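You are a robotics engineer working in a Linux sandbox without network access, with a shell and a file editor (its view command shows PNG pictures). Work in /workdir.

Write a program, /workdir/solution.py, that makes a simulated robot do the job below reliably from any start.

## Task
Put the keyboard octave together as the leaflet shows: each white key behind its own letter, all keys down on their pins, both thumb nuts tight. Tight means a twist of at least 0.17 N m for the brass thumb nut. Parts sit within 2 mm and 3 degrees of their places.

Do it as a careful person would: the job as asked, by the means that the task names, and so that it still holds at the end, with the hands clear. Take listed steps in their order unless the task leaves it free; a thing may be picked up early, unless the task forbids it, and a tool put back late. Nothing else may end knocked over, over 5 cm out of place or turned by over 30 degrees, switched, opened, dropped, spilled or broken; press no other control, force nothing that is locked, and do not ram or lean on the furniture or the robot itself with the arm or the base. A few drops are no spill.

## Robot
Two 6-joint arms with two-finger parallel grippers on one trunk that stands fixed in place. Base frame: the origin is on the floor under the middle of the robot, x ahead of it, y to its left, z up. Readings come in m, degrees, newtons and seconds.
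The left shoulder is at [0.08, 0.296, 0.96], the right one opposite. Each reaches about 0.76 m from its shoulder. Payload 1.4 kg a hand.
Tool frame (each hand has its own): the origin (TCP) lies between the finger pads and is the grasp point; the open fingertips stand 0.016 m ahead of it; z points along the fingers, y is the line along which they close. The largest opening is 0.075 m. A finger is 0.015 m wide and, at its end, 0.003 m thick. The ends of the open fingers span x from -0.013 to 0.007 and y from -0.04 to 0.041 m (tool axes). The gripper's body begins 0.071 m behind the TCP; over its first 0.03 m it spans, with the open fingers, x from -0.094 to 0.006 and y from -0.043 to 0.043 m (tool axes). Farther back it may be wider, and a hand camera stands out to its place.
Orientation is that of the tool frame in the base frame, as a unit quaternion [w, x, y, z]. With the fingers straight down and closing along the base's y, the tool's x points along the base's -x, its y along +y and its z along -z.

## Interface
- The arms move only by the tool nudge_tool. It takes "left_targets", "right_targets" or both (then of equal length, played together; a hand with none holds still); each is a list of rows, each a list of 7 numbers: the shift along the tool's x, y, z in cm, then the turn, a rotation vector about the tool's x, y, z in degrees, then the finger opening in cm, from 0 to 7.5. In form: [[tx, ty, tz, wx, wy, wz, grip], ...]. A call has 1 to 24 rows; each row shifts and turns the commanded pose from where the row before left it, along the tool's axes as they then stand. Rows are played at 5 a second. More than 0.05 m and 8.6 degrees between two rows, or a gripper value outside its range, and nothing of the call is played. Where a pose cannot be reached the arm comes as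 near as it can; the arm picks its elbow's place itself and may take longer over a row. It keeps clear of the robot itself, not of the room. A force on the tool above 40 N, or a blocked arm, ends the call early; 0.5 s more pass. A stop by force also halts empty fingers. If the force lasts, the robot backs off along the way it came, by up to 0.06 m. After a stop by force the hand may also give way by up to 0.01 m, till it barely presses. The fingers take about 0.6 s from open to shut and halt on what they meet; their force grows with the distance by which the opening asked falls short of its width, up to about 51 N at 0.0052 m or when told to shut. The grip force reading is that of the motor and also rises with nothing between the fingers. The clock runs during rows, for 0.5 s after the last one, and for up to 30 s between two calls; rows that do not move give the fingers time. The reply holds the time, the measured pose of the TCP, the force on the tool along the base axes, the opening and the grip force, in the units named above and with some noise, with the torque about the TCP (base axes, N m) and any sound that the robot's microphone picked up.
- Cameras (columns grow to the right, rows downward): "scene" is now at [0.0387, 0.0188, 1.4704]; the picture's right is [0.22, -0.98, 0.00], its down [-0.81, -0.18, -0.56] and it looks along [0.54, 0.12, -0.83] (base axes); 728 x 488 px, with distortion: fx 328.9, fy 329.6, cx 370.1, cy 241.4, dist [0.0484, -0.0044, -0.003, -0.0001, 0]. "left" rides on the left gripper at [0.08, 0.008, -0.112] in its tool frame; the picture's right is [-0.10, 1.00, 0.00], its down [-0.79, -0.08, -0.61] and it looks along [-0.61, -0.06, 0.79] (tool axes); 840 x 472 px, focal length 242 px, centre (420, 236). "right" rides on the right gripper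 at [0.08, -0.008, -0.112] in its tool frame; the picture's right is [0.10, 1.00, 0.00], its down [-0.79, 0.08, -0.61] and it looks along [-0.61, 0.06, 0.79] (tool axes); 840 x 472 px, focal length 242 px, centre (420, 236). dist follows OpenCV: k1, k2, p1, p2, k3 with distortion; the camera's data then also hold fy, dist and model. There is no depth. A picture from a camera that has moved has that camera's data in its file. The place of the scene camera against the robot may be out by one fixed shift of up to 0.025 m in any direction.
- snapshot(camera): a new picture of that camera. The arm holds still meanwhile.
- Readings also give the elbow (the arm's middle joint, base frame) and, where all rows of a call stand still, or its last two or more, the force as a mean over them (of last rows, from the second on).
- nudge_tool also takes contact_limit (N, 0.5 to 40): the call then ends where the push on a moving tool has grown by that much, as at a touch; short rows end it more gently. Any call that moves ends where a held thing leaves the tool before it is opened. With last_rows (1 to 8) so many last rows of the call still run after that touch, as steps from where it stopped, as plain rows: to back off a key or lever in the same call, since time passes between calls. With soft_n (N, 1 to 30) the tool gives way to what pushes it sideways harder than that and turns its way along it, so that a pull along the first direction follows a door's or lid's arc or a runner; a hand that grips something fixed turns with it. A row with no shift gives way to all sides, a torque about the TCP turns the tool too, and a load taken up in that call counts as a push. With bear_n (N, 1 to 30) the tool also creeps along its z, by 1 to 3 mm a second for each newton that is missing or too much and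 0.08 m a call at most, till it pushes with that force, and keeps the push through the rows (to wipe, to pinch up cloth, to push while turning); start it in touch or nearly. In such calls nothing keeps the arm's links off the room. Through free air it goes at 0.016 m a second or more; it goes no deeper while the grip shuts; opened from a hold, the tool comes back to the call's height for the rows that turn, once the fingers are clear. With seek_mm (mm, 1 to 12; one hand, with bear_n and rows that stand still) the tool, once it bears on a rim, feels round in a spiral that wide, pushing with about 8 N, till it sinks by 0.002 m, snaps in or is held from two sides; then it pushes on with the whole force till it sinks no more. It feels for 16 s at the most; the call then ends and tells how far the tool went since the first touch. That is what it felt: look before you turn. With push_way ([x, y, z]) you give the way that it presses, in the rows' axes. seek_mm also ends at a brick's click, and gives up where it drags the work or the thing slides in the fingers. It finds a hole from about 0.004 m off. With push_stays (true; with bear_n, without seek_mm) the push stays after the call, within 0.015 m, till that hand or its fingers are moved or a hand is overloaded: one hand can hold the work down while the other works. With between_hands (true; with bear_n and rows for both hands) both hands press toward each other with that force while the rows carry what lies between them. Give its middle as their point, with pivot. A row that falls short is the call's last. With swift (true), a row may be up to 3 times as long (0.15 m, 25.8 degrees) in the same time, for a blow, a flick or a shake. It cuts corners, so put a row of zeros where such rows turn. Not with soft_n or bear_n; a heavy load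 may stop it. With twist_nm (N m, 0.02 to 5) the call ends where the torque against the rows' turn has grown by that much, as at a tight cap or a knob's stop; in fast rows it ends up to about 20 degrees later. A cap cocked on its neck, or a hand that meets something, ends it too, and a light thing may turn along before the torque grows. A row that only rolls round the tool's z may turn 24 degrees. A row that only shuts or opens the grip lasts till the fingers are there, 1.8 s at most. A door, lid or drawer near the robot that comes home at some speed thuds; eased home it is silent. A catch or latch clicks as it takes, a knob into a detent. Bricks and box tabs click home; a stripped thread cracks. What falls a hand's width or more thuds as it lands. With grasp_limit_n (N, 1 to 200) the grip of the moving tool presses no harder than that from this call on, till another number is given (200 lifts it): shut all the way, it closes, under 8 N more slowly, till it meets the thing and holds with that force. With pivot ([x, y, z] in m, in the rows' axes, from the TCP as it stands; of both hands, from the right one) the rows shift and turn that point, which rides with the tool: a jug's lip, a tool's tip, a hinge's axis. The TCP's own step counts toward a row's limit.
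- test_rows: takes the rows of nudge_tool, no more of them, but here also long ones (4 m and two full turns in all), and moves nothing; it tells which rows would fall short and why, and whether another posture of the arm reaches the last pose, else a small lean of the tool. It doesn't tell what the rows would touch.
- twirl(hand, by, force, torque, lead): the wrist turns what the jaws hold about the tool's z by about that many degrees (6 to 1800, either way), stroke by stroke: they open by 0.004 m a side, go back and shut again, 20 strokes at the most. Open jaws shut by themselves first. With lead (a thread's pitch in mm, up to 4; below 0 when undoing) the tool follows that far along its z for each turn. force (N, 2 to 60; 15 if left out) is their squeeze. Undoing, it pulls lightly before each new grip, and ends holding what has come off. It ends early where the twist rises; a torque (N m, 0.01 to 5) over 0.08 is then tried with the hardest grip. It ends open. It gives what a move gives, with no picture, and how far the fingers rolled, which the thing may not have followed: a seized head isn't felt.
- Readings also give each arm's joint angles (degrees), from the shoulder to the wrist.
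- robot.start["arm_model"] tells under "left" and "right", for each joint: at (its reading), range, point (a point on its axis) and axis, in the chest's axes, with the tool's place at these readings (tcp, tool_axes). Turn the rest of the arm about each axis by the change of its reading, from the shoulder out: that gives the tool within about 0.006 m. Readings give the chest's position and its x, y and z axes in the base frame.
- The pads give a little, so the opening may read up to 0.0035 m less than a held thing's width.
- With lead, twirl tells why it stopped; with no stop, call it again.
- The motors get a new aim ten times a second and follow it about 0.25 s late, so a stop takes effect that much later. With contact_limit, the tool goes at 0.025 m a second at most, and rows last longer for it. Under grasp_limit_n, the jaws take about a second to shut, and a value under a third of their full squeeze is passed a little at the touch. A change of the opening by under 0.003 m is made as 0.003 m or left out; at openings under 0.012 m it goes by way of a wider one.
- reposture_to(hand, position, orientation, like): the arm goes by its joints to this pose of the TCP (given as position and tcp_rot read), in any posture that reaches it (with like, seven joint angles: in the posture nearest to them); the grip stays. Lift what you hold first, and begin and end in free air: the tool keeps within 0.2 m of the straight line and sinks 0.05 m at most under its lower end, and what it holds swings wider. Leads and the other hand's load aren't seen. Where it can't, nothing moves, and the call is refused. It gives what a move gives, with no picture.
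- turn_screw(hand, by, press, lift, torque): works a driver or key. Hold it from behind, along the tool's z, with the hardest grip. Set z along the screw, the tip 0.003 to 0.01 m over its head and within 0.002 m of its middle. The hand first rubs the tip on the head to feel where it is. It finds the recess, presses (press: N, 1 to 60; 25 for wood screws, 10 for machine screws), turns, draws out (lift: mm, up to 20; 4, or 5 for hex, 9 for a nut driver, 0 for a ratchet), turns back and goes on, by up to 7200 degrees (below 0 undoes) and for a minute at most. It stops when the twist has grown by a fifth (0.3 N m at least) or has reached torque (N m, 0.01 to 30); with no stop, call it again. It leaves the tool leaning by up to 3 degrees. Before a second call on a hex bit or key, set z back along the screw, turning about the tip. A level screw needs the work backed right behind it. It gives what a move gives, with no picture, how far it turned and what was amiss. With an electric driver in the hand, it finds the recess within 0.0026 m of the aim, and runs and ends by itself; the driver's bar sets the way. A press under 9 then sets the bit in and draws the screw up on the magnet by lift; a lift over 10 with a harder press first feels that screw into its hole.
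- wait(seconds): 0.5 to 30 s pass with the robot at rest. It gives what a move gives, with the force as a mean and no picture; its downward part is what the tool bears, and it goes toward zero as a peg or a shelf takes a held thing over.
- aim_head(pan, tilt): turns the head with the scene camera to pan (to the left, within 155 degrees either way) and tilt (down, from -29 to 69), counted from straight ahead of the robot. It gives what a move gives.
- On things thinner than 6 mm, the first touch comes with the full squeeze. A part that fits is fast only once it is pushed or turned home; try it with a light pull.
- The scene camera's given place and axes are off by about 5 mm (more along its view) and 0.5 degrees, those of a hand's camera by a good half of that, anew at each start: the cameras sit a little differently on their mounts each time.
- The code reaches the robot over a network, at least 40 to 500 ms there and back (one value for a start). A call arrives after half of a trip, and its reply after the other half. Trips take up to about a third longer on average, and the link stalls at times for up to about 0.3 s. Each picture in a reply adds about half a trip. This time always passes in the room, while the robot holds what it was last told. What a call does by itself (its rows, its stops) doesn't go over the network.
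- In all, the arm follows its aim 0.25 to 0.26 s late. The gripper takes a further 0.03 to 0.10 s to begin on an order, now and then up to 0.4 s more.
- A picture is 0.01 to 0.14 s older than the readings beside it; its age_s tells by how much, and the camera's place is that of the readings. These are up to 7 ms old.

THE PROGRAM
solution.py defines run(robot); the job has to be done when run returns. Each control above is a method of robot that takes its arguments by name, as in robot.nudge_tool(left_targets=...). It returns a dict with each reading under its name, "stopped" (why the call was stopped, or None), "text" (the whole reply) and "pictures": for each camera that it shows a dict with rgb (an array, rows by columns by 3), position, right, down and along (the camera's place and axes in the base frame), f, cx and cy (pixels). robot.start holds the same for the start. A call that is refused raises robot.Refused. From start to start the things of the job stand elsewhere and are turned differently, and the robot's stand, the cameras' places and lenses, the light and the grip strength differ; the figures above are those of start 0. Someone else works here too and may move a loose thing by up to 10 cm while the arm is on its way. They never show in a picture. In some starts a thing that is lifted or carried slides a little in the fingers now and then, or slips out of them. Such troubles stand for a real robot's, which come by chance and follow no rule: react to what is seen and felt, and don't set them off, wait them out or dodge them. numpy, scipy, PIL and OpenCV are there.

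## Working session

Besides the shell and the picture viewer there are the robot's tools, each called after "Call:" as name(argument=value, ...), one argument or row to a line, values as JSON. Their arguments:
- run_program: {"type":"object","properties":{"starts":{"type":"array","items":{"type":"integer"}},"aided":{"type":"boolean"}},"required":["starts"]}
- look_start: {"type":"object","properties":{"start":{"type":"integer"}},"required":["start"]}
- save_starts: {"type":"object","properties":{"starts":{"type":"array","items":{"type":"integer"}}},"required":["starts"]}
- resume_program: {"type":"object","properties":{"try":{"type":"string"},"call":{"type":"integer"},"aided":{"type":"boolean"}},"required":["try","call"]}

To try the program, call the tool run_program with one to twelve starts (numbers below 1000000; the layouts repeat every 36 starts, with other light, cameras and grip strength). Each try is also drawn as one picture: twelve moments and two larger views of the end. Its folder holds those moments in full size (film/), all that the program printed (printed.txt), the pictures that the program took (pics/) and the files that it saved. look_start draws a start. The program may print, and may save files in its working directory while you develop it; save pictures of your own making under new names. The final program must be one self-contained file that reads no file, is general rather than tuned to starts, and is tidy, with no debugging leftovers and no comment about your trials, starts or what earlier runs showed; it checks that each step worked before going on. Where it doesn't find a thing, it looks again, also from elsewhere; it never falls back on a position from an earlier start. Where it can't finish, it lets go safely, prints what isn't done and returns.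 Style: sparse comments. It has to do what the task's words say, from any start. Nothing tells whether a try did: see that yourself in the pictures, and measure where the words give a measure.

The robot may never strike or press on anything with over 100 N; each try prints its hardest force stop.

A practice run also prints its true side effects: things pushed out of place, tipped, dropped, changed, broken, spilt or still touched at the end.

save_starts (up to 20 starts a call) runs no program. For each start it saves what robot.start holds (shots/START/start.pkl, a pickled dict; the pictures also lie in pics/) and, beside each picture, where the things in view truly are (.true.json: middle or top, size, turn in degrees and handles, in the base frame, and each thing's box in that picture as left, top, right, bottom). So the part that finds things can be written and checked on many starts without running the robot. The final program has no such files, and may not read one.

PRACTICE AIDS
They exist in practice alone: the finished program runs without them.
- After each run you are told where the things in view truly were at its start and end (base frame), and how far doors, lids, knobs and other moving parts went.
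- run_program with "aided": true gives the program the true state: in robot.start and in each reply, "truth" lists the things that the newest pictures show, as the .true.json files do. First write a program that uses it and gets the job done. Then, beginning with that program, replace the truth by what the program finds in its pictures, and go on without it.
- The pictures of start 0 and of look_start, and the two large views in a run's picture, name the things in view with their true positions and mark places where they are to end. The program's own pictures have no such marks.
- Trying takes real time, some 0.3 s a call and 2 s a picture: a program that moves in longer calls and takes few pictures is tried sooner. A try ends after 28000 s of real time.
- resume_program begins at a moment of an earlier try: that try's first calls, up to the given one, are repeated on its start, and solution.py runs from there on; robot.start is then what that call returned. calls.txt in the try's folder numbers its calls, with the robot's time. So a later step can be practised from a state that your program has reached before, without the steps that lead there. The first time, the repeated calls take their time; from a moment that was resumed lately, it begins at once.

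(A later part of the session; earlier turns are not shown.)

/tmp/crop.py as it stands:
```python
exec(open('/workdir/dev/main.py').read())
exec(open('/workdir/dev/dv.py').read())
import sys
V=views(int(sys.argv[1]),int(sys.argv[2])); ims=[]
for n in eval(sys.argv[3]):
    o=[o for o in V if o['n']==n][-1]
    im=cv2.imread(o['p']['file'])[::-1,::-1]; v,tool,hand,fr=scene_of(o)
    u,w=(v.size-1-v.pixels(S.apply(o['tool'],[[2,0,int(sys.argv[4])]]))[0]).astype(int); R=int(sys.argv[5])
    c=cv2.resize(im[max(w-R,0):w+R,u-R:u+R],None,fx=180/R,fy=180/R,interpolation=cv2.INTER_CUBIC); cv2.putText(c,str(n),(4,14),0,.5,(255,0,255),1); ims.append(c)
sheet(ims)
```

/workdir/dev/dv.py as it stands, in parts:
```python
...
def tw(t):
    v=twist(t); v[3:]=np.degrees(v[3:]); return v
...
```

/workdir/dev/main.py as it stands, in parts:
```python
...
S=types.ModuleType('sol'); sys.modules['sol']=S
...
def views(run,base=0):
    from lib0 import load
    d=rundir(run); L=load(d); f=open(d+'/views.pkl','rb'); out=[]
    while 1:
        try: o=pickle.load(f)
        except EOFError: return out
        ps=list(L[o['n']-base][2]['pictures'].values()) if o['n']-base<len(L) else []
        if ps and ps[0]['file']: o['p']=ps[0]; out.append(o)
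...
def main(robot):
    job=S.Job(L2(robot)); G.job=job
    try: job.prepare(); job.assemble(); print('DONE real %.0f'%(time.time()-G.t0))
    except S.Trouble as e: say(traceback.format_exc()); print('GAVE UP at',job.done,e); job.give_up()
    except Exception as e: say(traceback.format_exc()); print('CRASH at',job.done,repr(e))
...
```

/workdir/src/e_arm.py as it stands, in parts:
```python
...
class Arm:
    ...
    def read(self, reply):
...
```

```bash
cd /workdir; sed -n 400,720p src/j_job.py
```

```text
    def stroke(self, place, first, last, haste, **options):
        """Turns the hand about the upright axis of a place, as fast as the joints keep to it."""
        turns = np.linspace(first, last, int(abs(last - first) / 4) + 2)
        path = np.array(self.reachable([place @ turn(z=a) @ self.grasp.pose for a in turns]))
        rows = np.r_[0, np.cumsum(np.abs(np.diff(path, axis=0) / STROKE_PACE).max(1)) / haste]
        count = int(rows[-1]) + 2
        marks = np.r_[0.4, np.arange(1.0, count), count - np.array([0.45, 0.12, 0])] / count * rows[-1]
        self.follow(np.array([np.interp(marks, rows, q) for q in path.T]).T, False, swift=True, **options)

    def twist_at(self, place):
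        """The clockwise twist about the upright axis of a place, with the friction of the joints."""
        return self.moment[2] + np.cross((self.pose - place)[:3, 3] / 1000, self.force)[2]

    def wrench(self, place, last, idle):
        """Turns the held nut on in small steps, and tells how much twist it has taken beyond the idle one."""
        now, felt = heading(inv(place) @ self.pose @ inv(self.grasp.pose)), [0.0, 0.0]
        for angle in np.arange(now - 2.5, max(last, now - 45), -2.5):
            q, onward = self.reachable([place @ turn(z=a) @ self.grasp.pose for a in (angle, angle - 1)])
            self.play([self.lead(q, np.sign(onward - q))] * 4)
            felt = sorted(felt + [(self.twist_at(place) - idle) * self.grips()])
            if felt[-2] > TWIST:
                break
        self.relax()
        return felt[-2]

    def tighten(self, seat, grasp, first, last):
        """Turns a nut down stroke by stroke, till it lies on the rail and takes the twist."""
        self.grasp, self.grip, self.fix, idle = grasp, NUT_GAP, self.frame_fix, [0.1]
        self.travel(seat @ shift(z=28) @ turn(z=first) @ grasp.pose)
        height = self.inspect("nut", seat, True)[2, 3]
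        self.move(seat @ shift(z=height + 2) @ turn(z=first) @ grasp.pose, pace=10)
        astray = False
        for count in range(int(9 * 360 / (first - last))):
            if count % 4 == 0 or astray:
                height = self.inspect("nut", seat)[2, 3]
            place = seat @ shift(z=max(height - 0.5, 0))
            self.settle(place @ turn(z=first) @ grasp.pose, TIP, (1.8, 1.8, 1.5, 2, 2, 6), tries=3)
            self.squeeze(0)
            if not self.grips():
                raise Mislaid("the thumb nut is not between the fingers")
            try:
                self.stroke(place, first, last, 1.0 if height > 1.2 else 0.75, twist_nm=0.25)
                idle.append(self.twist_at(place))
            except Stopped:
                if self.wrench(place, last, np.median(idle)) > 0.75 * TWIST:
                    break
            reached = inv(place) @ self.pose @ inv(grasp.pose)
            astray = np.linalg.norm(reached[:2, 3]) > 2.5
            height = max(height - (first - last) / 360 * THREAD, 0)
            self.squeeze(NUT_GAP)
            self.stroke(seat @ shift(z=height + 1), heading(reached), first, 1.4)
        else:
            raise Trouble("the thumb nut doesn't get tight")
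        self.squeeze(NUT_GAP)
        height = self.inspect("nut", seat)[2, 3]
        self.rise(36)
        if height > 2:
            raise Trouble("the thumb nut jams before it is down")

    def pull_frame(self, goal):
        """Slides the bare frame to a pose, holding it by two of its front pins."""
        frame, self.fix = self.bench.frame, self.frame_fix
        grasp = self.grasp = pinch(self, [frame.world, goal])[1]
        self.grip = 62
        self.travel(shift(z=45) @ frame.world @ grasp.pose)
        self.sight(wide=True)
        self.move(shift(z=14) @ frame.world @ grasp.pose, pace=10)
        self.sight()
        self.move(frame.world @ grasp.pose, pace=6)
        self.settle(frame.world @ grasp.pose, TIP, (1.5, 1.5, 0.8, 2, 2, 1.5))
        self.squeeze(0)
        if self.grips():
            self.haul(goal @ inv(frame.world) @ self.pose)
        self.squeeze(62)
        self.rise(45)


def pinch(arm, places):
    """The cost and the grasp with which an arm holds the frame best at all these places."""
    grasps = [Grasp(-48.5, FELT + 1.8, tilt, 50.6) for tilt in range(8, 50, 4)]
    return min(((strain(arm, np.array(places) @ g.pose, g.width).max() + g.cost, g) for g in grasps), key=lambda item: item[0])


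def describe(kind):
    return {"black": "black key", "cheek": "cheek block", "rail": "stop rail", "nut": "thumb nut"}.get(kind, f"key {kind}")


class Job:
    def __init__(self, robot):
        self.robot, self.bench, self.done, self.absences = robot, Bench(), 0, 0
        self.last, self.failed = None, []
        self.hands = [Hand(robot, name, self.bench) for name in ("left", "right")]

    def only(self, hand):
        for other in self.hands:
            if other is not hand:
                other.park()
        return hand

    def scene(self):
        picture = self.robot.snapshot(camera="scene")["pictures"]["scene"]
        return View(picture, Node(self.bench.head_fix @ camera_pose(picture)))

    def survey(self):
        """Finds the frame and the parts anew."""
        bench, (pan, tilt) = self.bench, self.robot.start["head pan, tilt"]
        self.only(None)
        bench.memory, bench.loose, before = bench.loose, [], bench.frame and bench.frame.world
        for aside in (0, 15, -15):
            if aside:
                self.robot.aim_head(pan=pan + aside, tilt=tilt)
            chart = Chart(self.scene())
            if not bench.find_frame(chart):
                continue
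            first = bench.table is None
            if first:
                bench.level(chart.view, [bench.frame])
                bench.find_table(chart)
            bench.find_parts(chart)
            if first:
                bench.level(chart.view, bench.things(bench.leaflet))
                bench.find_table(chart)
                bench.find_ground(chart)
            if not bench.missing():
                break
        if aside:
            self.robot.aim_head(pan=pan, tilt=tilt)
        if bench.table is None:
            raise Trouble("the frame is not to be seen")
        if before is not None and np.linalg.norm((bench.frame.world - before)[:3, 3]) > 4:
            for hand in self.hands:
                hand.frame_fix = EYE

    def scan(self, kinds):
        """Looks the table over with the hand cameras till parts of these kinds show."""
        for hand, bearing in [(hand, side * angle) for angle in (-25, 0, 20) for hand, side in zip(self.hands, (1, -1))]:
            self.only(hand).fix, hand.grip = EYE, 75
            hand.travel(shift(*hand.chain.points[0][:2], TABLE) @ turn(z=bearing) @ shift(430, 0, 200) @ grip_axes(0, 25))
            view, _, screen = hand.look()
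            self.bench.find_parts(Chart(view, [screen]))
            if all(kinds.count(kind) <= sum(part.kind == kind for part in self.bench.loose) for kind in kinds):
                return True
        return False

    def calibrate(self, hand):
        before = self.bench.frame.world
        self.only(hand).calibrate()
        if not self.bench.find_frame(Chart(self.scene())) or np.linalg.norm((self.bench.frame.world - before)[:3, 3]) > 4:
            raise Mislaid("the frame has been moved")
        return True

    def planner(self, kind, relief, ground, parking=False):
        for hand in self.hands:
            hand.fix = EYE
        holds = [(hand, grasp) for hand in self.hands for grasp in grasps_of(kind)]
        for hand, grasp in holds:
            stages = [stage for other, tried, stage in self.failed if hand is other and np.allclose(grasp.pose, tried)]
            grasp.cost, grasp.seating = grasp.cost + 1.5 * stages.count("pick"), 2.0 * stages.count("seat")
        return Planner(holds, kind, relief, ground, parking)

    def carry(self, part, leg, seat):
        """Does one leg of a part's way, to a resting place or to its seat."""
        _, hand, grasp, part.local, place = leg
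        self.failed.append([hand, grasp.pose, "pick"])
        if self.only(hand).pick(part, grasp):
            if place is None:
                self.failed[-1][2] = "seat"
                self.fit(hand, seat)
            else:
                hand.set_down(place)
        self.failed.pop()

    def fit(self, hand, seat):
        options = seat @ alike(hand.held.kind)
        tools = options @ hand.grasp.pose
        seat = options[np.argmin(strain(hand, tools, hand.grasp.width) + hand.stretch(tools))]
        hand.insert(seat)
        self.bench.count(self.done + 1)
        self.last = hand, inv(self.bench.frame.world) @ seat
        hand.let_go()

    def fit_next(self):
        bench = self.bench
        _, kind, seat = bench.todo[0]
        seat, legs = bench.frame.world @ seat, []
        parts = sorted((part for part in bench.loose if part.kind == kind), key=lambda part: part.middle[0])
        if not parts:
            if self.scan([kind]):
                return
            raise Mislaid(f"no {describe(kind)} is to be seen")
        planners = [self.planner(kind, bench.relief(part), bench.ground) for part in parts]
        for part, planner in zip(parts, planners):
            leg = planner.carry(part.world, seat)
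            legs += [(part, leg)] if leg else []
            if leg and leg[0] < 4:
                break
        if legs:
            return self.carry(*min(legs, key=lambda item: item[1][0]), seat)
        for part, planner in zip(parts, planners):
            way = planner.drag(part.world)
            if way:
                self.only(way[0]).drag(part, *way[1:])
                return self.survey()
        raise Trouble(f"the {describe(kind)} is out of reach")

    def finish(self):
        """Sees the part fitted last home."""
        (kind, seat), (hand, turned), frame = self.bench.fitted[-1], self.last, self.bench.frame.world
        if kind != "nut":
            return self.only(hand).confirm(kind, frame @ turned)
        relief = self.bench.relief()
        options = [(arm.span(frame @ seat, grasp, relief), arm, grasp) for arm in self.hands for grasp in grasps_of(kind) if grasp.final]
        turns, hand, grasp = max(options, key=lambda option: len(option[0]) - 8 * option[2].cost)
        if len(turns) < 8:
            raise Trouble("the thumb nut is out of reach")
        self.only(hand).tighten(frame @ seat, grasp, turns[0], turns[-1])
        self.survey()

    def advance(self):
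        """Takes the next step with the part whose turn it is. It is True once that part is home."""
        if len(self.bench.fitted) == self.done:
            return self.fit_next()
        try:
            self.finish()
        except Absent:
            self.absences += 1
            if self.absences % 2 == 0:
                self.bench.count(self.done)
            raise
        self.done, self.absences, self.failed = self.done + 1, 0, []
        return True

    def fetch_frame(self):
        """Clears a lane and draws the frame within easy reach of both arms."""
        bench, options = self.bench, []
        here = bench.frame.world
        if here[0, 3] > NEAREST + 15 and bench.missing():
            self.scan([kind for _, kind, _ in bench.todo])
        for x in np.r_[np.arange(NEAREST, here[0, 3] - 15, 6.0), here[0, 3]]:
            goal = Part("frame", shift(x - here[0, 3]) @ here)
            lane = widen(Relief.patch(np.vstack([apply(t, goal.shape.corners[0]) for t in (here, goal.world)])), 6)
            blockers = [p for p in bench.loose if x < here[0, 3] and Relief.sample(lane, p.world[None], hull_points(p.kind))[0].any()]
            if x == here[0, 3] or bench.table[footprint(goal)].all():
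                options.append((((x + 10 - NEAREST) / 25) ** 2 + 2 * len(blockers), goal, lane, blockers))
        for _, goal, lane, blockers in sorted(options, key=lambda option: option[0]):
            for part in sorted(blockers, key=lambda item: item.kind != "rail")[:1]:
                seat = next(seat for _, kind, seat in bench.todo if kind == part.kind)
                planner = self.planner(part.kind, bench.relief(part, [goal]), bench.ground & ~widen(lane, 6), True)
                leg = planner.carry(part.world, goal.world @ seat, bench.relief(part))
                if leg:
                    return self.carry(part, leg, None)
            if not blockers:
                if goal.world[0, 3] == here[0, 3]:
                    return True
                self.only(min(self.hands, key=lambda hand: pinch(hand, [here, goal.world])[0])).pull_frame(goal.world)
                self.survey()
                return bench.frame.world[0, 3] < goal.world[0, 3] + 12

    def persist(self, step, *arguments):
        """Repeats a step till it is done, and looks round again after each trouble."""
        troubles, upset = 0, False
        for _ in range(30):
            try:
                if upset:
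                    for hand in self.hands:
                        hand.withdraw()
                    self.survey()
                upset = False
                if step(*arguments):
                    return
            except Trouble as trouble:
                troubles, upset = troubles + 1, True
                if troubles > 8:
                    raise
                print(f"Looking again: {trouble}.")
        raise Trouble("a step doesn't come to an end")

    def prepare(self):
        for hand in self.hands:
            hand.resume()
        self.survey()
        for hand in self.hands:
            self.persist(self.calibrate, hand)
        self.persist(self.fetch_frame)

    def assemble(self):
        while self.done < len(seats()):
            self.persist(self.advance)
        self.only(None)

    def give_up(self):
        for hand in self.hands:
            for action in (hand.withdraw, hand.withdraw, hand.park):
                with suppress(Trouble):
                    action()


def run(robot):
    job = Job(robot)
    try:
        job.prepare()
        job.assemble()
        print("The keyboard octave is together, and both thumb nuts are tight.")
    except Trouble as trouble:
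        job.give_up()
        print(f"Stopped because {trouble}. Not done: {', '.join(name for name, _, _ in seats()[job.done:])}.")
```

```bash
cd /workdir; mkdir -p bak/c031; cp src/*.py bak/c031/; cat /tmp/e.py; cat dev/lib0.py; cat dev/sh.py dev/crop.py; sed -n '/^def tw(/,/^def sheet(/p' dev/dv.py; ls dev; df -h /workdir | tail -1
```

```text
exec(open('/workdir/dev/main.py').read())
ims=[]
for run,ns in (('31.17',(338,362,413)),('31.20',(456,470,547))):
  for o in views(run):
    if o['n'] in ns and o['held']:
        v,tool,hand,fr=scene_of(o); held=S.Part(*o['held'],tool)
        e=S.Edges(v,[held],[hand,fr]); e.search(1.5)
        lo,hi=e.uv.min(0)-14,e.uv.max(0)+14; im=cv2.imread(o['p']['file']); im=(255*(im/255.)**0.55).astype(np.uint8); k=460/(hi-lo)[1]
        c=(lo+hi)/2; M=np.array([[k,0,115-c[0]*k],[0,k,230-c[1]*k]]); a=cv2.warpAffine(im,M,(230,460),flags=cv2.INTER_CUBIC); b=a.copy()
        for u in e.uv: cv2.circle(b,tuple(np.int32(M@[*u,1])),1,(0,255,0),-1)
        ims.append(np.hstack([a[::-1,::-1],b[::-1,::-1]]))
cv2.imwrite('/tmp/a.png',np.vstack([np.hstack(ims[:3]),np.hstack(ims[3:6])]))
import numpy as np, time, pickle, os
from scipy.spatial.transform import Rotation as Rot
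def q2R(q): return Rot.from_quat([q[1],q[2],q[3],q[0]]).as_matrix()
def R2q(R):
    q=Rot.from_matrix(R).as_quat(); return [q[3],q[0],q[1],q[2]]
def rv(v): return Rot.from_rotvec(v).as_matrix()
def logR(R): return Rot.from_matrix(R).as_rotvec()
def Rz(a): return rv([0,0,np.radians(a)])
def Ry(a): return rv([0,np.radians(a),0])
def Rx(a): return rv([np.radians(a),0,0])
DOWN=np.diag([-1.,1,-1])
def ori(yaw,tilt): return Rz(yaw)@Ry(-tilt)@DOWN
J=[0,1,3,4,5,6]
class Kin:
    def __init__(s,m,chest):
        s.at=np.array(m['at'])[J]; s.rng=np.array(m['range'])[J]
        s.pt=np.array(m['point'])[J]+chest; s.ax=np.array(m['axis'],float)[J]; s.ax/=np.linalg.norm(s.ax,axis=1)[:,None]
        s.tcp=np.array(m['tcp'])+chest
        u,_,vt=np.linalg.svd(np.array(m['tool_axes']).T); s.R=u@vt
    def fk(s,q,jac=False):
        R=np.eye(3);t=np.zeros(3);A=[];P=[]
        for i in range(6):
            A.append(R@s.ax[i]);P.append(R@s.pt[i]+t)
            r=rv(s.ax[i]*np.radians(q[i]-s.at[i])); t=t+R@(s.pt[i]-r@s.pt[i]); R=R@r
        p=R@s.tcp+t
        if jac:
            A=np.array(A);P=np.array(P)
            return p,R@s.R,np.vstack([np.cross(A,p-P).T,A.T])
        return p,R@s.R
    def ik(s,p,R,q0=None):
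        q=np.array(s.at if q0 is None else q0,float)
        for i in range(60):
            pp,RR,Jm=s.fk(q,True)
            e=np.r_[p-pp,0.2*logR(R@RR.T)]; Jm[3:]*=0.2
            if np.linalg.norm(e)<1e-5: break
            d=np.linalg.solve(Jm.T@Jm+1e-5*np.eye(6),Jm.T@e); d*=min(1,0.4/np.abs(d).max())
            q=np.clip(q+np.degrees(d),s.rng[:,0],s.rng[:,1])
        return q,np.linalg.norm(e)
class Arm:
    def __init__(s,robot,h):
        s.r=robot;s.h=h;st=robot.start
        s.kin=Kin(st['arm_model'][h],np.array(st['chest position'])) if 'arm_model' in st else None
        s.read(st); s.cp=s.p.copy(); s.cR=s.R.copy(); s.g=s.open*100
    def read(s,r):
        h=s.h; s.last=r
        s.p=np.array(r[h+'_position']); s.R=q2R(r[h+'_tcp_rot']); s.open=r[h+'_opening']; s.f=np.array(r[h+'_force']); s.q=np.array(r[h+'_joint angles'])[J]
    def rows(s,p,R,g=None,step=0.03,astep=7,n=None):
        if g is not None: s.g=g
        g=min(7.5,s.g)
        w=logR(s.cR.T@R); d=p-s.cp
        if n is None: n=int(max(1,np.ceil(np.linalg.norm(d)/step),np.ceil(np.degrees(np.linalg.norm(w))/astep)))
        out=[]
        for i in range(n):
            out.append([*(100*s.cR.T@d/n),*np.degrees(w/n),g]); s.cR=s.cR@rv(w/n)
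        s.cp=np.array(p,float); s.cR=R.copy()
        return [[float(x) for x in r] for r in out]
    def go(s,p,R,g=None,step=0.03,still=0,n=None,**kw):
        rows=s.rows(np.array(p,float),R,g,step,n=n)+[[0,0,0,0,0,0,float(min(7.5,s.g))]]*still
        for i in range(0,len(rows),24):
            t=time.time()
            r=s.r.nudge_tool(**{s.h+'_targets':rows[i:i+24]},**kw); s.read(r); s.dt=time.time()-t
            if r['stopped']: print('STOP',r['stopped']); break
        return r
    def rep(s,tag=''):
        print(tag,s.h,'t',s.last['t'],'cmd',s.cp.round(4),'err mm',((s.p-s.cp)*1000).round(1),'deg',np.degrees(logR(s.R@s.cR.T)).round(2),'F',s.f,'q',s.q,'open',s.open,'pics',list(s.last.get('pictures',{})),'dt %.1f'%s.dt)
class Log:
    def __init__(s,robot):
        s.robot=robot; s.start=robot.start; s.Refused=robot.Refused; s.f=open('log.pkl','wb'); s.tag=''; s.put('start',{},robot.start)
    def put(s,name,kw,r):
        d={k:v for k,v in r.items() if k!='pictures'}
        d['pictures']={c:{k:v for k,v in p.items() if k!='rgb'} for c,p in r.get('pictures',{}).items()}
        pickle.dump((name,kw,d,s.tag),s.f); s.f.flush()
    def __getattr__(s,name):
        fn=getattr(s.robot,name)
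        def call(**kw):
            r=fn(**kw); s.put(name,kw,r); return r
        return call
def load(run):
    import glob,cv2
    d=glob.glob('/workdir/runs/%03d_*'%run)[0] if isinstance(run,int) else run
    f=open(d+'/log.pkl','rb'); out=[]
    while True:
        try: out.append(pickle.load(f))
        except Exception: break
    files={c:sorted(glob.glob(d+'/pics/*_%s.png'%c),key=lambda x:int(os.path.basename(x).split('_')[0])) for c in('left','right','scene')}
    for e in out:
        for c,p in e[2]['pictures'].items():
            p['file']=files[c].pop(0) if files[c] else None
    return out
import sys,glob,cv2,numpy as np
exec(open('/workdir/dev/dv.py').read())
a=sys.argv[1].split('.'); d=glob.glob('/workdir/runs/%03d_start%s'%(int(a[0]),a[1] if a[1:] else '*'))[0]; sc=float(sys.argv[2]); ims=[]
for a in sys.argv[3:]:
    for f in sorted(glob.glob(d+'/'+a)):
        if f.endswith('json'): continue
        im=cv2.imread(f)
        if '/pics/' in f and 'scene' not in f: im=im[::-1,::-1].copy()
        im=cv2.resize(im,None,fx=sc,fy=sc,interpolation=cv2.INTER_AREA if sc<1 else cv2.INTER_CUBIC); cv2.putText(im,os.path.basename(f)[:-4],(4,14),0,.5,(255,0,255),1); ims.append(im)
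sheet(ims)
"""crop.py run:call:x:y[:half] ... crops round a table point"""
exec(open('/workdir/dev/main.py').read())
from lib0 import load
ims=[]
for spec in sys.argv[1:]:
    run,n,x,y,*h=spec.split(':'); L=load(rundir(run)); n=int(n); h=float(h[0]) if h else 120
    while not any(p['file'] for p in L[n][2].get('pictures',{}).values()): n-=1
    cam,p=[(k,p) for k,p in L[n][2]['pictures'].items() if p['file']][0]
    im=cv2.imread(p['file']); v=S.View(dict(p,rgb=im[:,:,::-1].copy()),S.Node(S.camera_pose(p)))
    c=v.pixels(np.array([[float(x),float(y),750.]]))[0]; r=h*p['f']/np.linalg.norm(np.array(p['position'])*1000-[float(x),float(y),750])
    M=np.array([[240/r,0,320-c[0]*240/r],[0,240/r,240-c[1]*240/r]]); o=cv2.warpAffine(im,M,(640,480),flags=cv2.INTER_CUBIC)
    if cam!='scene': o=o[::-1,::-1].copy()
    cv2.putText(o,'%s %d %s'%(run,n,cam),(4,16),0,.6,(255,0,255),2); ims.append(o)
ims+=[ims[0]*0]*(len(ims)%2 if len(ims)>1 else 0)
cv2.imwrite('/tmp/a.png',np.vstack([np.hstack(ims[i:i+2]) for i in range(0,len(ims),2)]))
def tw(t):
    v=twist(t); v[3:]=np.degrees(v[3:]); return v
def draw(edges,sc=3,box=None,flip=True,pad=15):
    v=edges.view; uv=edges.uv
    if box is None:
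        lo=np.maximum(uv.min(0)-pad,0).astype(int); hi=np.minimum(uv.max(0)+pad,v.size).astype(int)
    else: lo,hi=np.array(box[:2]),np.array(box[2:])
    im=cv2.resize(v.rgb[lo[1]:hi[1],lo[0]:hi[0],::-1],None,fx=sc,fy=sc,interpolation=cv2.INTER_CUBIC).copy()
    m=edges.misses() if hasattr(edges,'target') else np.zeros(len(uv)); tr=getattr(edges,'trust',np.ones(len(uv)))
    for p,n,e,t in zip(uv,edges.normal,m,tr):
        q=(p+0.5-lo)*sc-0.5; a=n[::-1]*[1,-1]*sc*0.5
        col=(255,120,0) if t<0.08 else (0,255,0) if abs(e)<0.5 else (0,255,255) if abs(e)<1 else (0,0,255)
        cv2.line(im,tuple(np.round((q-a)*16).astype(int)),tuple(np.round((q+a)*16).astype(int)),col,1,cv2.LINE_AA,4)
    return im[::-1,::-1].copy() if flip else im
def sheet(ims,out='/tmp/a.png',W=1700):
__pycache__
aims.py
armerr.py
armfit.py
ba0.py
cal.py
cal_black.py
cal_finger.py
cal_frame.py
cal_nut.py
cal_parts.py
cal_parts2.py
cal_parts3.py
cal_parts4.py
cal_parts5.py
cal_pins.py
crop.py
drift.py
drift2.py
dv.py
ex.py
layouts.pkl
lib0.py
main.py
mkck.py
mon.sh
parts7d.pkl
parts7e.pkl
replay.py
resight.py
rt.py
scenes.py
sh.py
simplan.py
stats.py
steps.py
stray.py
sub.py
t_bias.py
t_held.py
t_map.py
t_miss.py
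t_plan.py
t_scene.py
t_sight.py
t_stud.py
tr.sh
truthfit.py
views16.pkl
wd.py
/dev/vda        252G  7.5G   74G  10% /
```

View /workdir/start0/pics/000_scene.png

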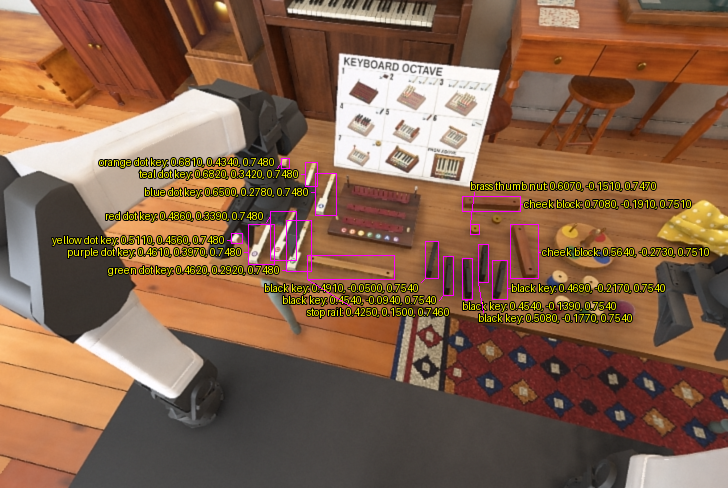

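```bash
cd /workdir; python /tmp/e.py; grep -n 'black' runs/031_start17/trace.txt | head -30; awk '$1>=325 && $1<=440' runs/031_start17/trace.txt | cut -c1-170
```

```text
1:   5   13  survey= frame [440.63  25.64   0.05] 0.81 A(495,184,1)0.00 E(385,355,2)0.00 G(502,246,1)0.00 B(329,313,1)0.00 D(602,314,-4)0.00 C(317,247,-10)0.00 F(319,196,0)0.00 black(294,-116,4)0.46 black(299,-221,-14)0.46 black(339,-266,1)0.45 black(323,-363,4)0.41 black(299,-173,-6)0.39 rail(265,57,109)0.68 cheek(556,-374,5)0.47 cheek(455,-192,157)0.45 nut(433,-301,0)0.66 nut(581,-257,0)0.57 missing []
132: 267  475  carry black(294,-116,4)0.46 left cost 0.8 tilt 12 at [-22.   0.  18.] -> None
136: 281  497   thread black
157: 327  562  carry black(323,-363,4)0.41 right cost 0.9 tilt 28 at [-22.   0.  18.] -> None
161: 338  590   thread black
197: 551  882  carry black(339,-266,1)0.45 right cost 0.7 tilt 20 at [-22.   0.  18.] -> None
201: 559  896   thread black
218: 602  957  carry black(299,-173,-6)0.39 right cost 1.4 tilt 12 at [-22.   0.  18.] -> None
222: 610  970   thread black
241: 675 1061  carry black(299,-221,-14)0.46 right cost 0.8 tilt 12 at [-22.   0.  18.] -> None
245: 683 1075   thread black
250: 695 1103  survey= frame [440.69  25.93  -0.17] 0.86 black(298,-223,-13)0.39 rail(265,57,109)0.64 cheek(556,-374,5)0.47 cheek(455,-192,157)0.40 nut(433,-301,0)0.62 nut(580,-257,0)0.56 missing []
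251: 695 1103  carry black(298,-223,-13)0.39 right cost 2.6 tilt 5 at [-38.   0.  18.] -> None
255: 703 1127   thread black
 325  560  carry= None real 735
 327  562   sight=  fr 0.97
 327  562  inspect= [ 0.01 -0.03 -0.   -0.2   0.01  0.06] 0.95
 327  562  checkpoint 327 9
 327  562  carry black(323,-363,4)0.41 right cost 0.9 tilt 28 at [-22.   0.  18.] -> None
 331  579    locate= 0.73/60 fix [2.16 0.59 2.31] yaw 4.8
 333  582    locate= 0.93/89 fix [ 2.5  -0.26  1.24] yaw 4.9
 338  590   pick= open 9.9 score 0.86 in hand [-1.46 -0.12  5.03  0.11 -2.22 -0.  ]
 338  590   thread black
 340  596    sight= [-3.23  0.33 37.12 -0.14  0.41 -0.13] fr 0.88 held 0.89 [-1.84  5.13 -2.15]
 351  610    sight= [ 1.47  1.27 28.31  0.46 -0.85 -0.06] fr 0.87 held 0.85 [-2.23  5.81 -2.33]
 362  624    sight= [ 1.11  0.07 28.28 -0.31 -0.99 -0.14] fr 0.89 held 0.92 [-2.28  5.85 -2.32]
 373  638    sight= [ 1.22  1.83 28.14 -0.12 -0.99  0.1 ] fr 0.88 held 0.89 [-1.77  5.73 -2.7 ]
 384  651    sight= [ 2.1  -0.21 28.14 -0.32 -1.29 -0.05] fr 0.88 held 0.86 [-1.99  5.74 -2.54]
 395  665    sight= [ 1.57  2.39 29.11  0.34 -1.18  0.09] fr 0.87 held 0.85 [-2.45  6.81 -2.91]
 398  672    dip= False [ 1.27  2.73 27.44  0.12 -1.02  0.07]
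 399  672    sight= [ 1.89  2.45 29.03  0.18 -1.16  0.07] fr 0.87 held 0.86 [-2.28  6.75 -2.98]
 401  675    sight= [ 3.    2.08 22.8   0.06  2.58  0.11] fr 0.89 held 0.86 [-0.58  0.56 -0.2 ]
 413  691    sight= [ 0.07 -0.18 25.13 -0.07  0.33 -0.03] fr 0.88 held 0.88 [-0.59  0.72 -0.27]
 418  697    sight= [ 0.2  -1.27 30.75  0.05 -2.32 -0.34] fr 0.87 held 0.83 [-1.81  5.54 -2.55]
 430  712    sight= [ 0.59  2.16 27.38 -0.3  -0.56  0.23] fr 0.86 held 0.90 [-1.67  5.03 -2.34]
```

View /tmp/a.png

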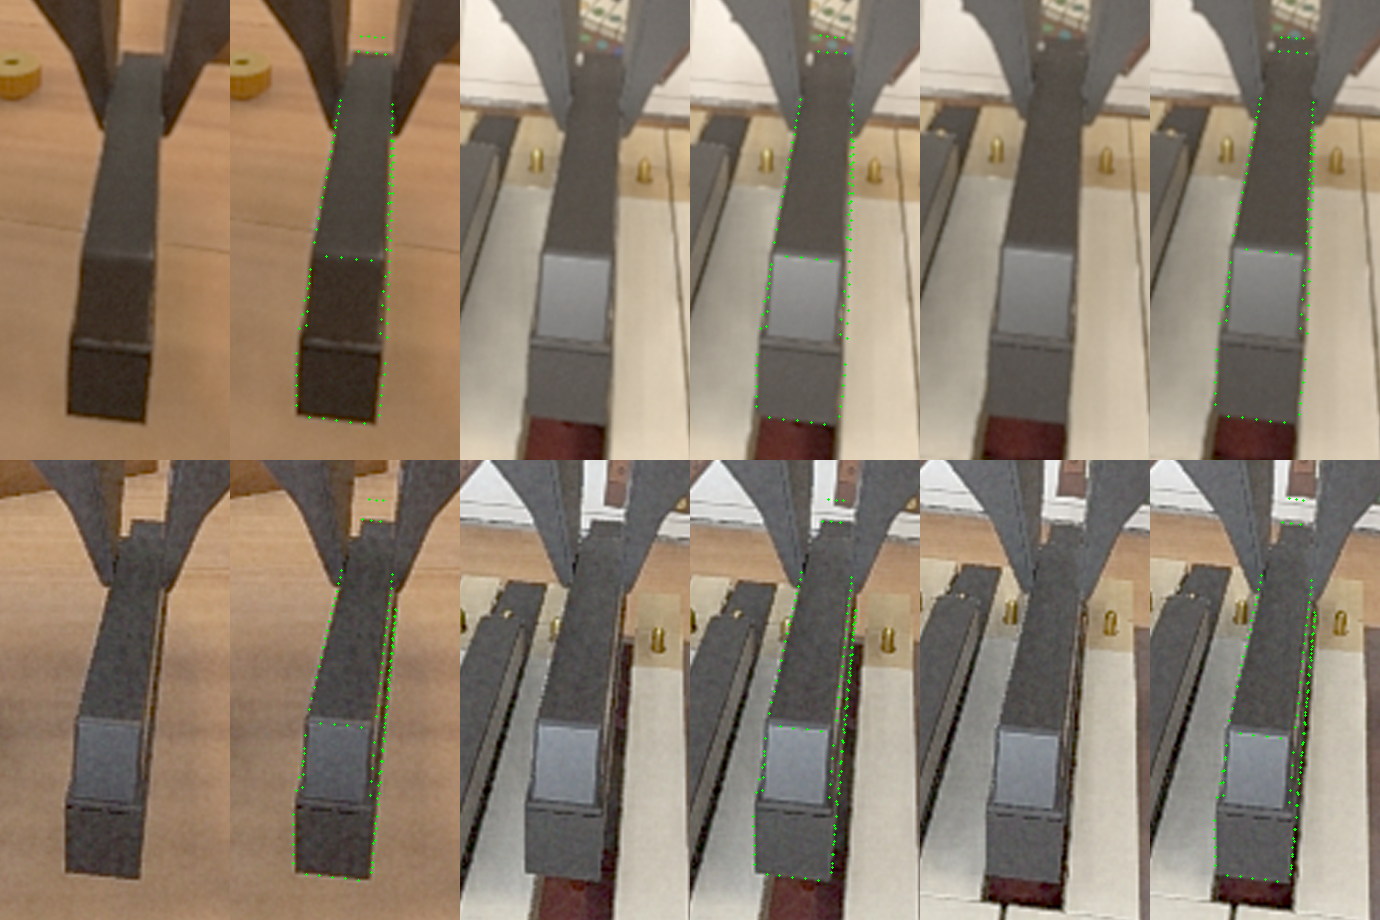

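```bash
cd /workdir; cat > /tmp/e.py <<'EOF'
exec(open('/workdir/dev/main.py').read())
import pickle
out=[]
for st in range(12,22):
  for o in views('31.%d'%st):
    if o['held'] and o['held'][0]=='black': o['st']=st; out.append(o)
pickle.dump(out,open('/tmp/blk.pkl','wb'))
last=None
for i,o in enumerate(out):
    nxt=out[i+1] if i+1<len(out) else None
    if o['what']=='pick' or nxt is None or nxt['what']=='pick':
        ih=tw(o['grasp']@o['held'][1]); r=tw(S.inv(o['seat'])@o['tool']@o['held'][1]) if o['seat'] is not None else np.zeros(6)
        tilt=np.degrees(np.arccos(-o['grasp'][2,2]))
        print(o['st'],o['n'],o['hand'][0],o['what'],'tilt %d'%round(tilt),ih[[0,2,4]],'%.2f'%o['score'][1], r[[0,2,4]] if o['what']!='pick' else '', end='\n' if o['what']!='pick' or nxt is None or nxt['what']=='pick' else '  |  ')
EOF
python /tmp/e.py
```

```text
12 295 r pick tilt 20 [ 0.    0.2  -0.31] 0.99   |  12 322 r sight tilt 20 [-6.54  4.33  2.59] 0.85 [-5.42  3.78  1.8 ]
12 338 r pick tilt 20 [ 1.09 -0.21 -0.36] 0.96   |  12 404 r sight tilt 20 [  3.62  19.31 -13.95] 0.72 [  3.38  19.12 -11.32]
12 431 r pick tilt 12 [ 0.95  0.16 -0.18] 0.93   |  12 442 r sight tilt 12 [ 0.68  0.23 -0.2 ] 0.95 [ 0.17 -0.11  0.  ]
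12 457 r pick tilt 5 [ 0.4  -0.81 -0.1 ] 0.99   |  12 495 r sight tilt 5 [-1.28  1.04  1.53] 0.91 [-2.23  2.99  1.66]
12 508 r pick tilt 20 [ 1.17  0.23 -0.37] 0.98   |  12 524 r sight tilt 20 [0.19 0.85 0.27] 0.92 [-0.06  0.5   0.1 ]
12 537 r pick tilt 20 [ 0.19  0.07 -0.39] 1.00   |  12 557 r sight tilt 20 [-0.13  0.08  0.39] 0.84 [ 0.68 -0.51  0.22]
13 357 r pick tilt 28 [ 1.15 -0.5  -0.43] 0.89   |  13 471 r sight tilt 28 [-5.22  2.36  2.55] 0.90 [-3.67  2.39  0.81]
13 484 r pick tilt 28 [-1.63  1.24  0.78] 0.87   |  13 496 r sight tilt 28 [-1.97  1.28  0.89] 0.92 [ 0.51  1.21 -0.56]
13 510 r pick tilt 20 [0.43 0.3  0.17] 0.91   |  13 616 r sight tilt 20 [-3.6   3.49  1.81] 0.82 [-2.49  3.39  0.36]
13 631 r pick tilt 20 [-0.63 -0.93 -0.05] 0.89   |  13 645 r sight tilt 20 [-0.97 -0.78  0.03] 0.82 [ 1.13  1.19 -0.16]
13 658 r pick tilt 20 [-0.79 -0.93 -0.03] 0.88   |  13 690 r sight tilt 20 [-1.92  0.02  1.01] 0.93 [0.56 0.06 0.18]
14 303 r pick tilt 36 [-0.05 -0.04 -0.3 ] 0.91   |  14 402 r sight tilt 36 [-3.41  0.98  0.14] 0.79 [-3.21  2.16  2.68]
14 415 r pick tilt 28 [-0.33  0.73 -0.16] 0.92   |  14 515 r sight tilt 28 [-2.54  2.1  -0.06] 0.90 [-2.58  1.2   0.58]
14 528 r pick tilt 20 [-1.08 -1.74 -0.47] 0.94   |  14 545 r sight tilt 20 [-2.5  -0.65 -0.08] 0.95 [-0.47  0.47  0.25]
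14 558 r pick tilt 20 [ 0.17  0.45 -0.23] 0.98   |  14 573 r sight tilt 20 [-0.21  0.44 -0.58] 0.94 [-0.39  0.2   0.22]
14 587 r pick tilt 20 [ 0.58  0.54 -0.  ] 0.99   |  14 605 r sight tilt 20 [0.17 0.75 0.2 ] 0.93 [-0.13  1.5   0.1 ]
15 319 l pick tilt 42 [-0.99  2.02 -0.39] 0.97   |  15 356 l sight tilt 42 [-1.57  1.71 -0.84] 0.86 [-1.7   1.11 -0.2 ]
15 371 r pick tilt 42 [ 0.95  0.18 -0.08] 0.94   |  15 396 r sight tilt 42 [ 2.83  3.14 -3.24] 0.85 [ 0.91  4.37 -2.59]
15 409 r pick tilt 36 [-0.15 -0.74 -0.08] 0.92   |  15 433 r sight tilt 36 [-1.98 -0.21  0.11] 0.86 [-1.42  1.26  0.22]
15 447 r pick tilt 28 [-0.44 -0.31  0.08] 0.94   |  15 459 r sight tilt 28 [-1.13  0.08  0.9 ] 0.91 [-0.39  0.96  0.61]
15 472 r pick tilt 28 [-0.68 -0.05  0.25] 0.97   |  15 485 r sight tilt 28 [-2.36  0.71  0.54] 0.87 [-1.82  1.    0.31]
16 313 l pick tilt 28 [0.13 1.09 0.08] 0.96   |  16 372 l sight tilt 28 [-0.93  1.91 -0.18] 0.96 [-1.33  0.9   0.43]
16 389 r pick tilt 42 [ 1.79 -3.1  -0.69] 0.94   |  16 429 r sight tilt 42 [-2.12 -1.55 -0.86] 0.85 [-2.37  2.45 -1.19]
16 444 r pick tilt 36 [-0.44  0.07 -0.6 ] 0.90   |  16 563 r sight tilt 36 [-1.73  2.82 -3.07] 0.98 [-1.97  2.74 -0.42]
16 576 r pick tilt 36 [-0.25  0.25 -0.08] 0.94   |  16 606 r sight tilt 36 [-1.02  0.31  0.53] 0.90 [-0.34  0.46 -0.18]
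16 619 r pick tilt 28 [ 1.78 -0.67 -0.1 ] 0.93   |  16 643 r sight tilt 28 [-0.65  0.07  1.48] 0.91 [-2.09  1.16  1.24]
17 281 l pick tilt 12 [-0.6   0.87  0.04] 0.96   |  17 322 l sight tilt 12 [-1.09  1.29  0.68] 0.99 [-0.11  1.22  0.25]
17 338 r pick tilt 28 [-1.46  5.03 -2.22] 0.86   |  17 546 r sight tilt 28 [-5.95  3.7   0.79] 0.70 [-5.95  2.97  1.27]
17 559 r pick tilt 20 [ 1.26 -0.43 -0.45] 0.96   |  17 597 r sight tilt 20 [ 0.79 -0.29 -0.34] 0.77 [0.51 1.46 0.05]
17 610 r pick tilt 12 [ 1.54  0.42 -0.59] 0.94   |  17 670 r sight tilt 12 [ 1.26  0.93 -1.13] 0.89 [-0.63  2.97 -0.14]
17 683 r pick tilt 12 [-1.61  0.47 -0.55] 0.93   |  17 685 r sight tilt 12 [  1.21  -4.02 -10.65] 0.88 [  2.31  36.59 -10.39]
17 703 r pick tilt 5 [ 0.33 -0.48 -0.4 ] 0.96   |  17 770 r sight tilt 5 [ 0.43 -0.11 -1.03] 0.89 [ 0.01 -1.36 -0.73]
18 286 l pick tilt 20 [-0.41 -0.01 -0.58] 0.98   |  18 341 l sight tilt 20 [-1.19  0.76 -0.21] 0.86 [-0.29  1.03 -0.25]
18 356 l pick tilt 28 [-0.17 -1.66 -0.34] 0.93   |  18 380 l sight tilt 28 [-1.94 -0.5   0.88] 0.85 [-0.56  0.52  0.8 ]
18 398 r pick tilt 42 [ 1.42 -0.82 -1.38] 0.91   |  18 454 r sight tilt 42 [ 0.5  -0.85 -1.22] 0.88 [-0.33  0.02  0.12]
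18 471 l pick tilt 20 [1.14 0.61 0.06] 0.94   |  18 512 l sight tilt 20 [-4.05  4.31  2.51] 0.83 [-4.47  4.14  1.53]
18 531 r pick tilt 36 [0.29 0.06 0.2 ] 0.87   |  18 591 r sight tilt 36 [-2.59  4.76 -1.66] 0.89 [-2.93  4.75 -2.52]
19 353 r pick tilt 20 [ 0.77  0.87 -0.75] 0.89   |  19 439 r sight tilt 20 [-1.89  4.71 -2.54] 0.84 [-2.43  3.05  0.25]
19 458 r pick tilt 20 [ 0.62 -0.78 -0.61] 0.91   |  19 479 r sight tilt 20 [-2.95  0.79  1.59] 0.96 [-1.19  0.69  0.18]
19 493 r pick tilt 20 [ 1.27  1.49 -0.61] 0.95   |  19 551 r sight tilt 20 [-0.1   3.88 -3.56] 0.85 [-1.26  1.66  0.39]
19 564 r pick tilt 20 [ 0.43 -0.77 -0.86] 0.86   |  19 630 r sight tilt 20 [-0.18 -0.29 -0.89] 0.86 [ 0.86  0.94 -0.3 ]
19 644 r pick tilt 20 [ 0.34 -1.19 -0.57] 0.90   |  19 662 r sight tilt 20 [ 0.3  -1.24 -0.73] 0.90 [ 1.02 -0.55 -0.31]
20 314 l pick tilt 20 [ 0.24  0.24 -0.48] 0.98   |  20 331 l sight tilt 20 [0.19 0.1  0.01] 0.91 [ 0.99  0.31 -0.1 ]
20 344 l pick tilt 42 [-2.15 -3.16  0.24] 0.96   |  20 363 l sight tilt 42 [-2.02 -3.01 -0.31] 0.88 [0.33 0.99 0.41]
20 382 l pick tilt 28 [-0.68  0.22  0.46] 0.93   |  20 409 l sight tilt 28 [ 0.76  4.12 -3.39] 0.88 [ 0.11  5.15 -2.74]
20 425 r pick tilt 28 [ 1.01 -1.98 -0.93] 0.93   |  20 443 r sight tilt 28 [ 4.19 -0.33 -4.41] 0.89 [ 0.71  7.19 -4.32]
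20 456 r pick tilt 28 [ 1.41  0.18 -2.44] 0.97   |  20 590 r sight tilt 28 [ 8.3  -0.65 -6.38] 0.94 [ 4.39  5.41 -5.85]
21 344 l pick tilt 42 [-12.95   2.11  -2.09] 0.93   |  21 354 l sight tilt 42 [-15.3    1.43  -1.07] 0.86 [-1.72  1.3   0.15]
21 367 l pick tilt 36 [-0.19 -0.06  0.2 ] 0.98   |  21 381 l sight tilt 36 [-0.44  0.41 -0.66] 0.83 [-1.62  0.98  0.1 ]
21 396 r pick tilt 42 [ 4.35 -1.07 -0.92] 0.87   |  21 517 r sight tilt 42 [ 5.69  0.79 -3.17] 0.84 [ 1.9   1.85 -1.89]
21 530 r pick tilt 36 [ 1.07  0.04 -0.62] 0.92   |  21 583 r sight tilt 36 [-1.67  0.76 -0.13] 0.77 [-1.83  1.14  0.39]
21 602 r pick tilt 36 [-1.65 -1.36  0.11] 0.93   |  21 637 r sight tilt 36 [-0.75 -1.63 -0.22] 0.86 [ 1.49 -0.13 -0.48]
```

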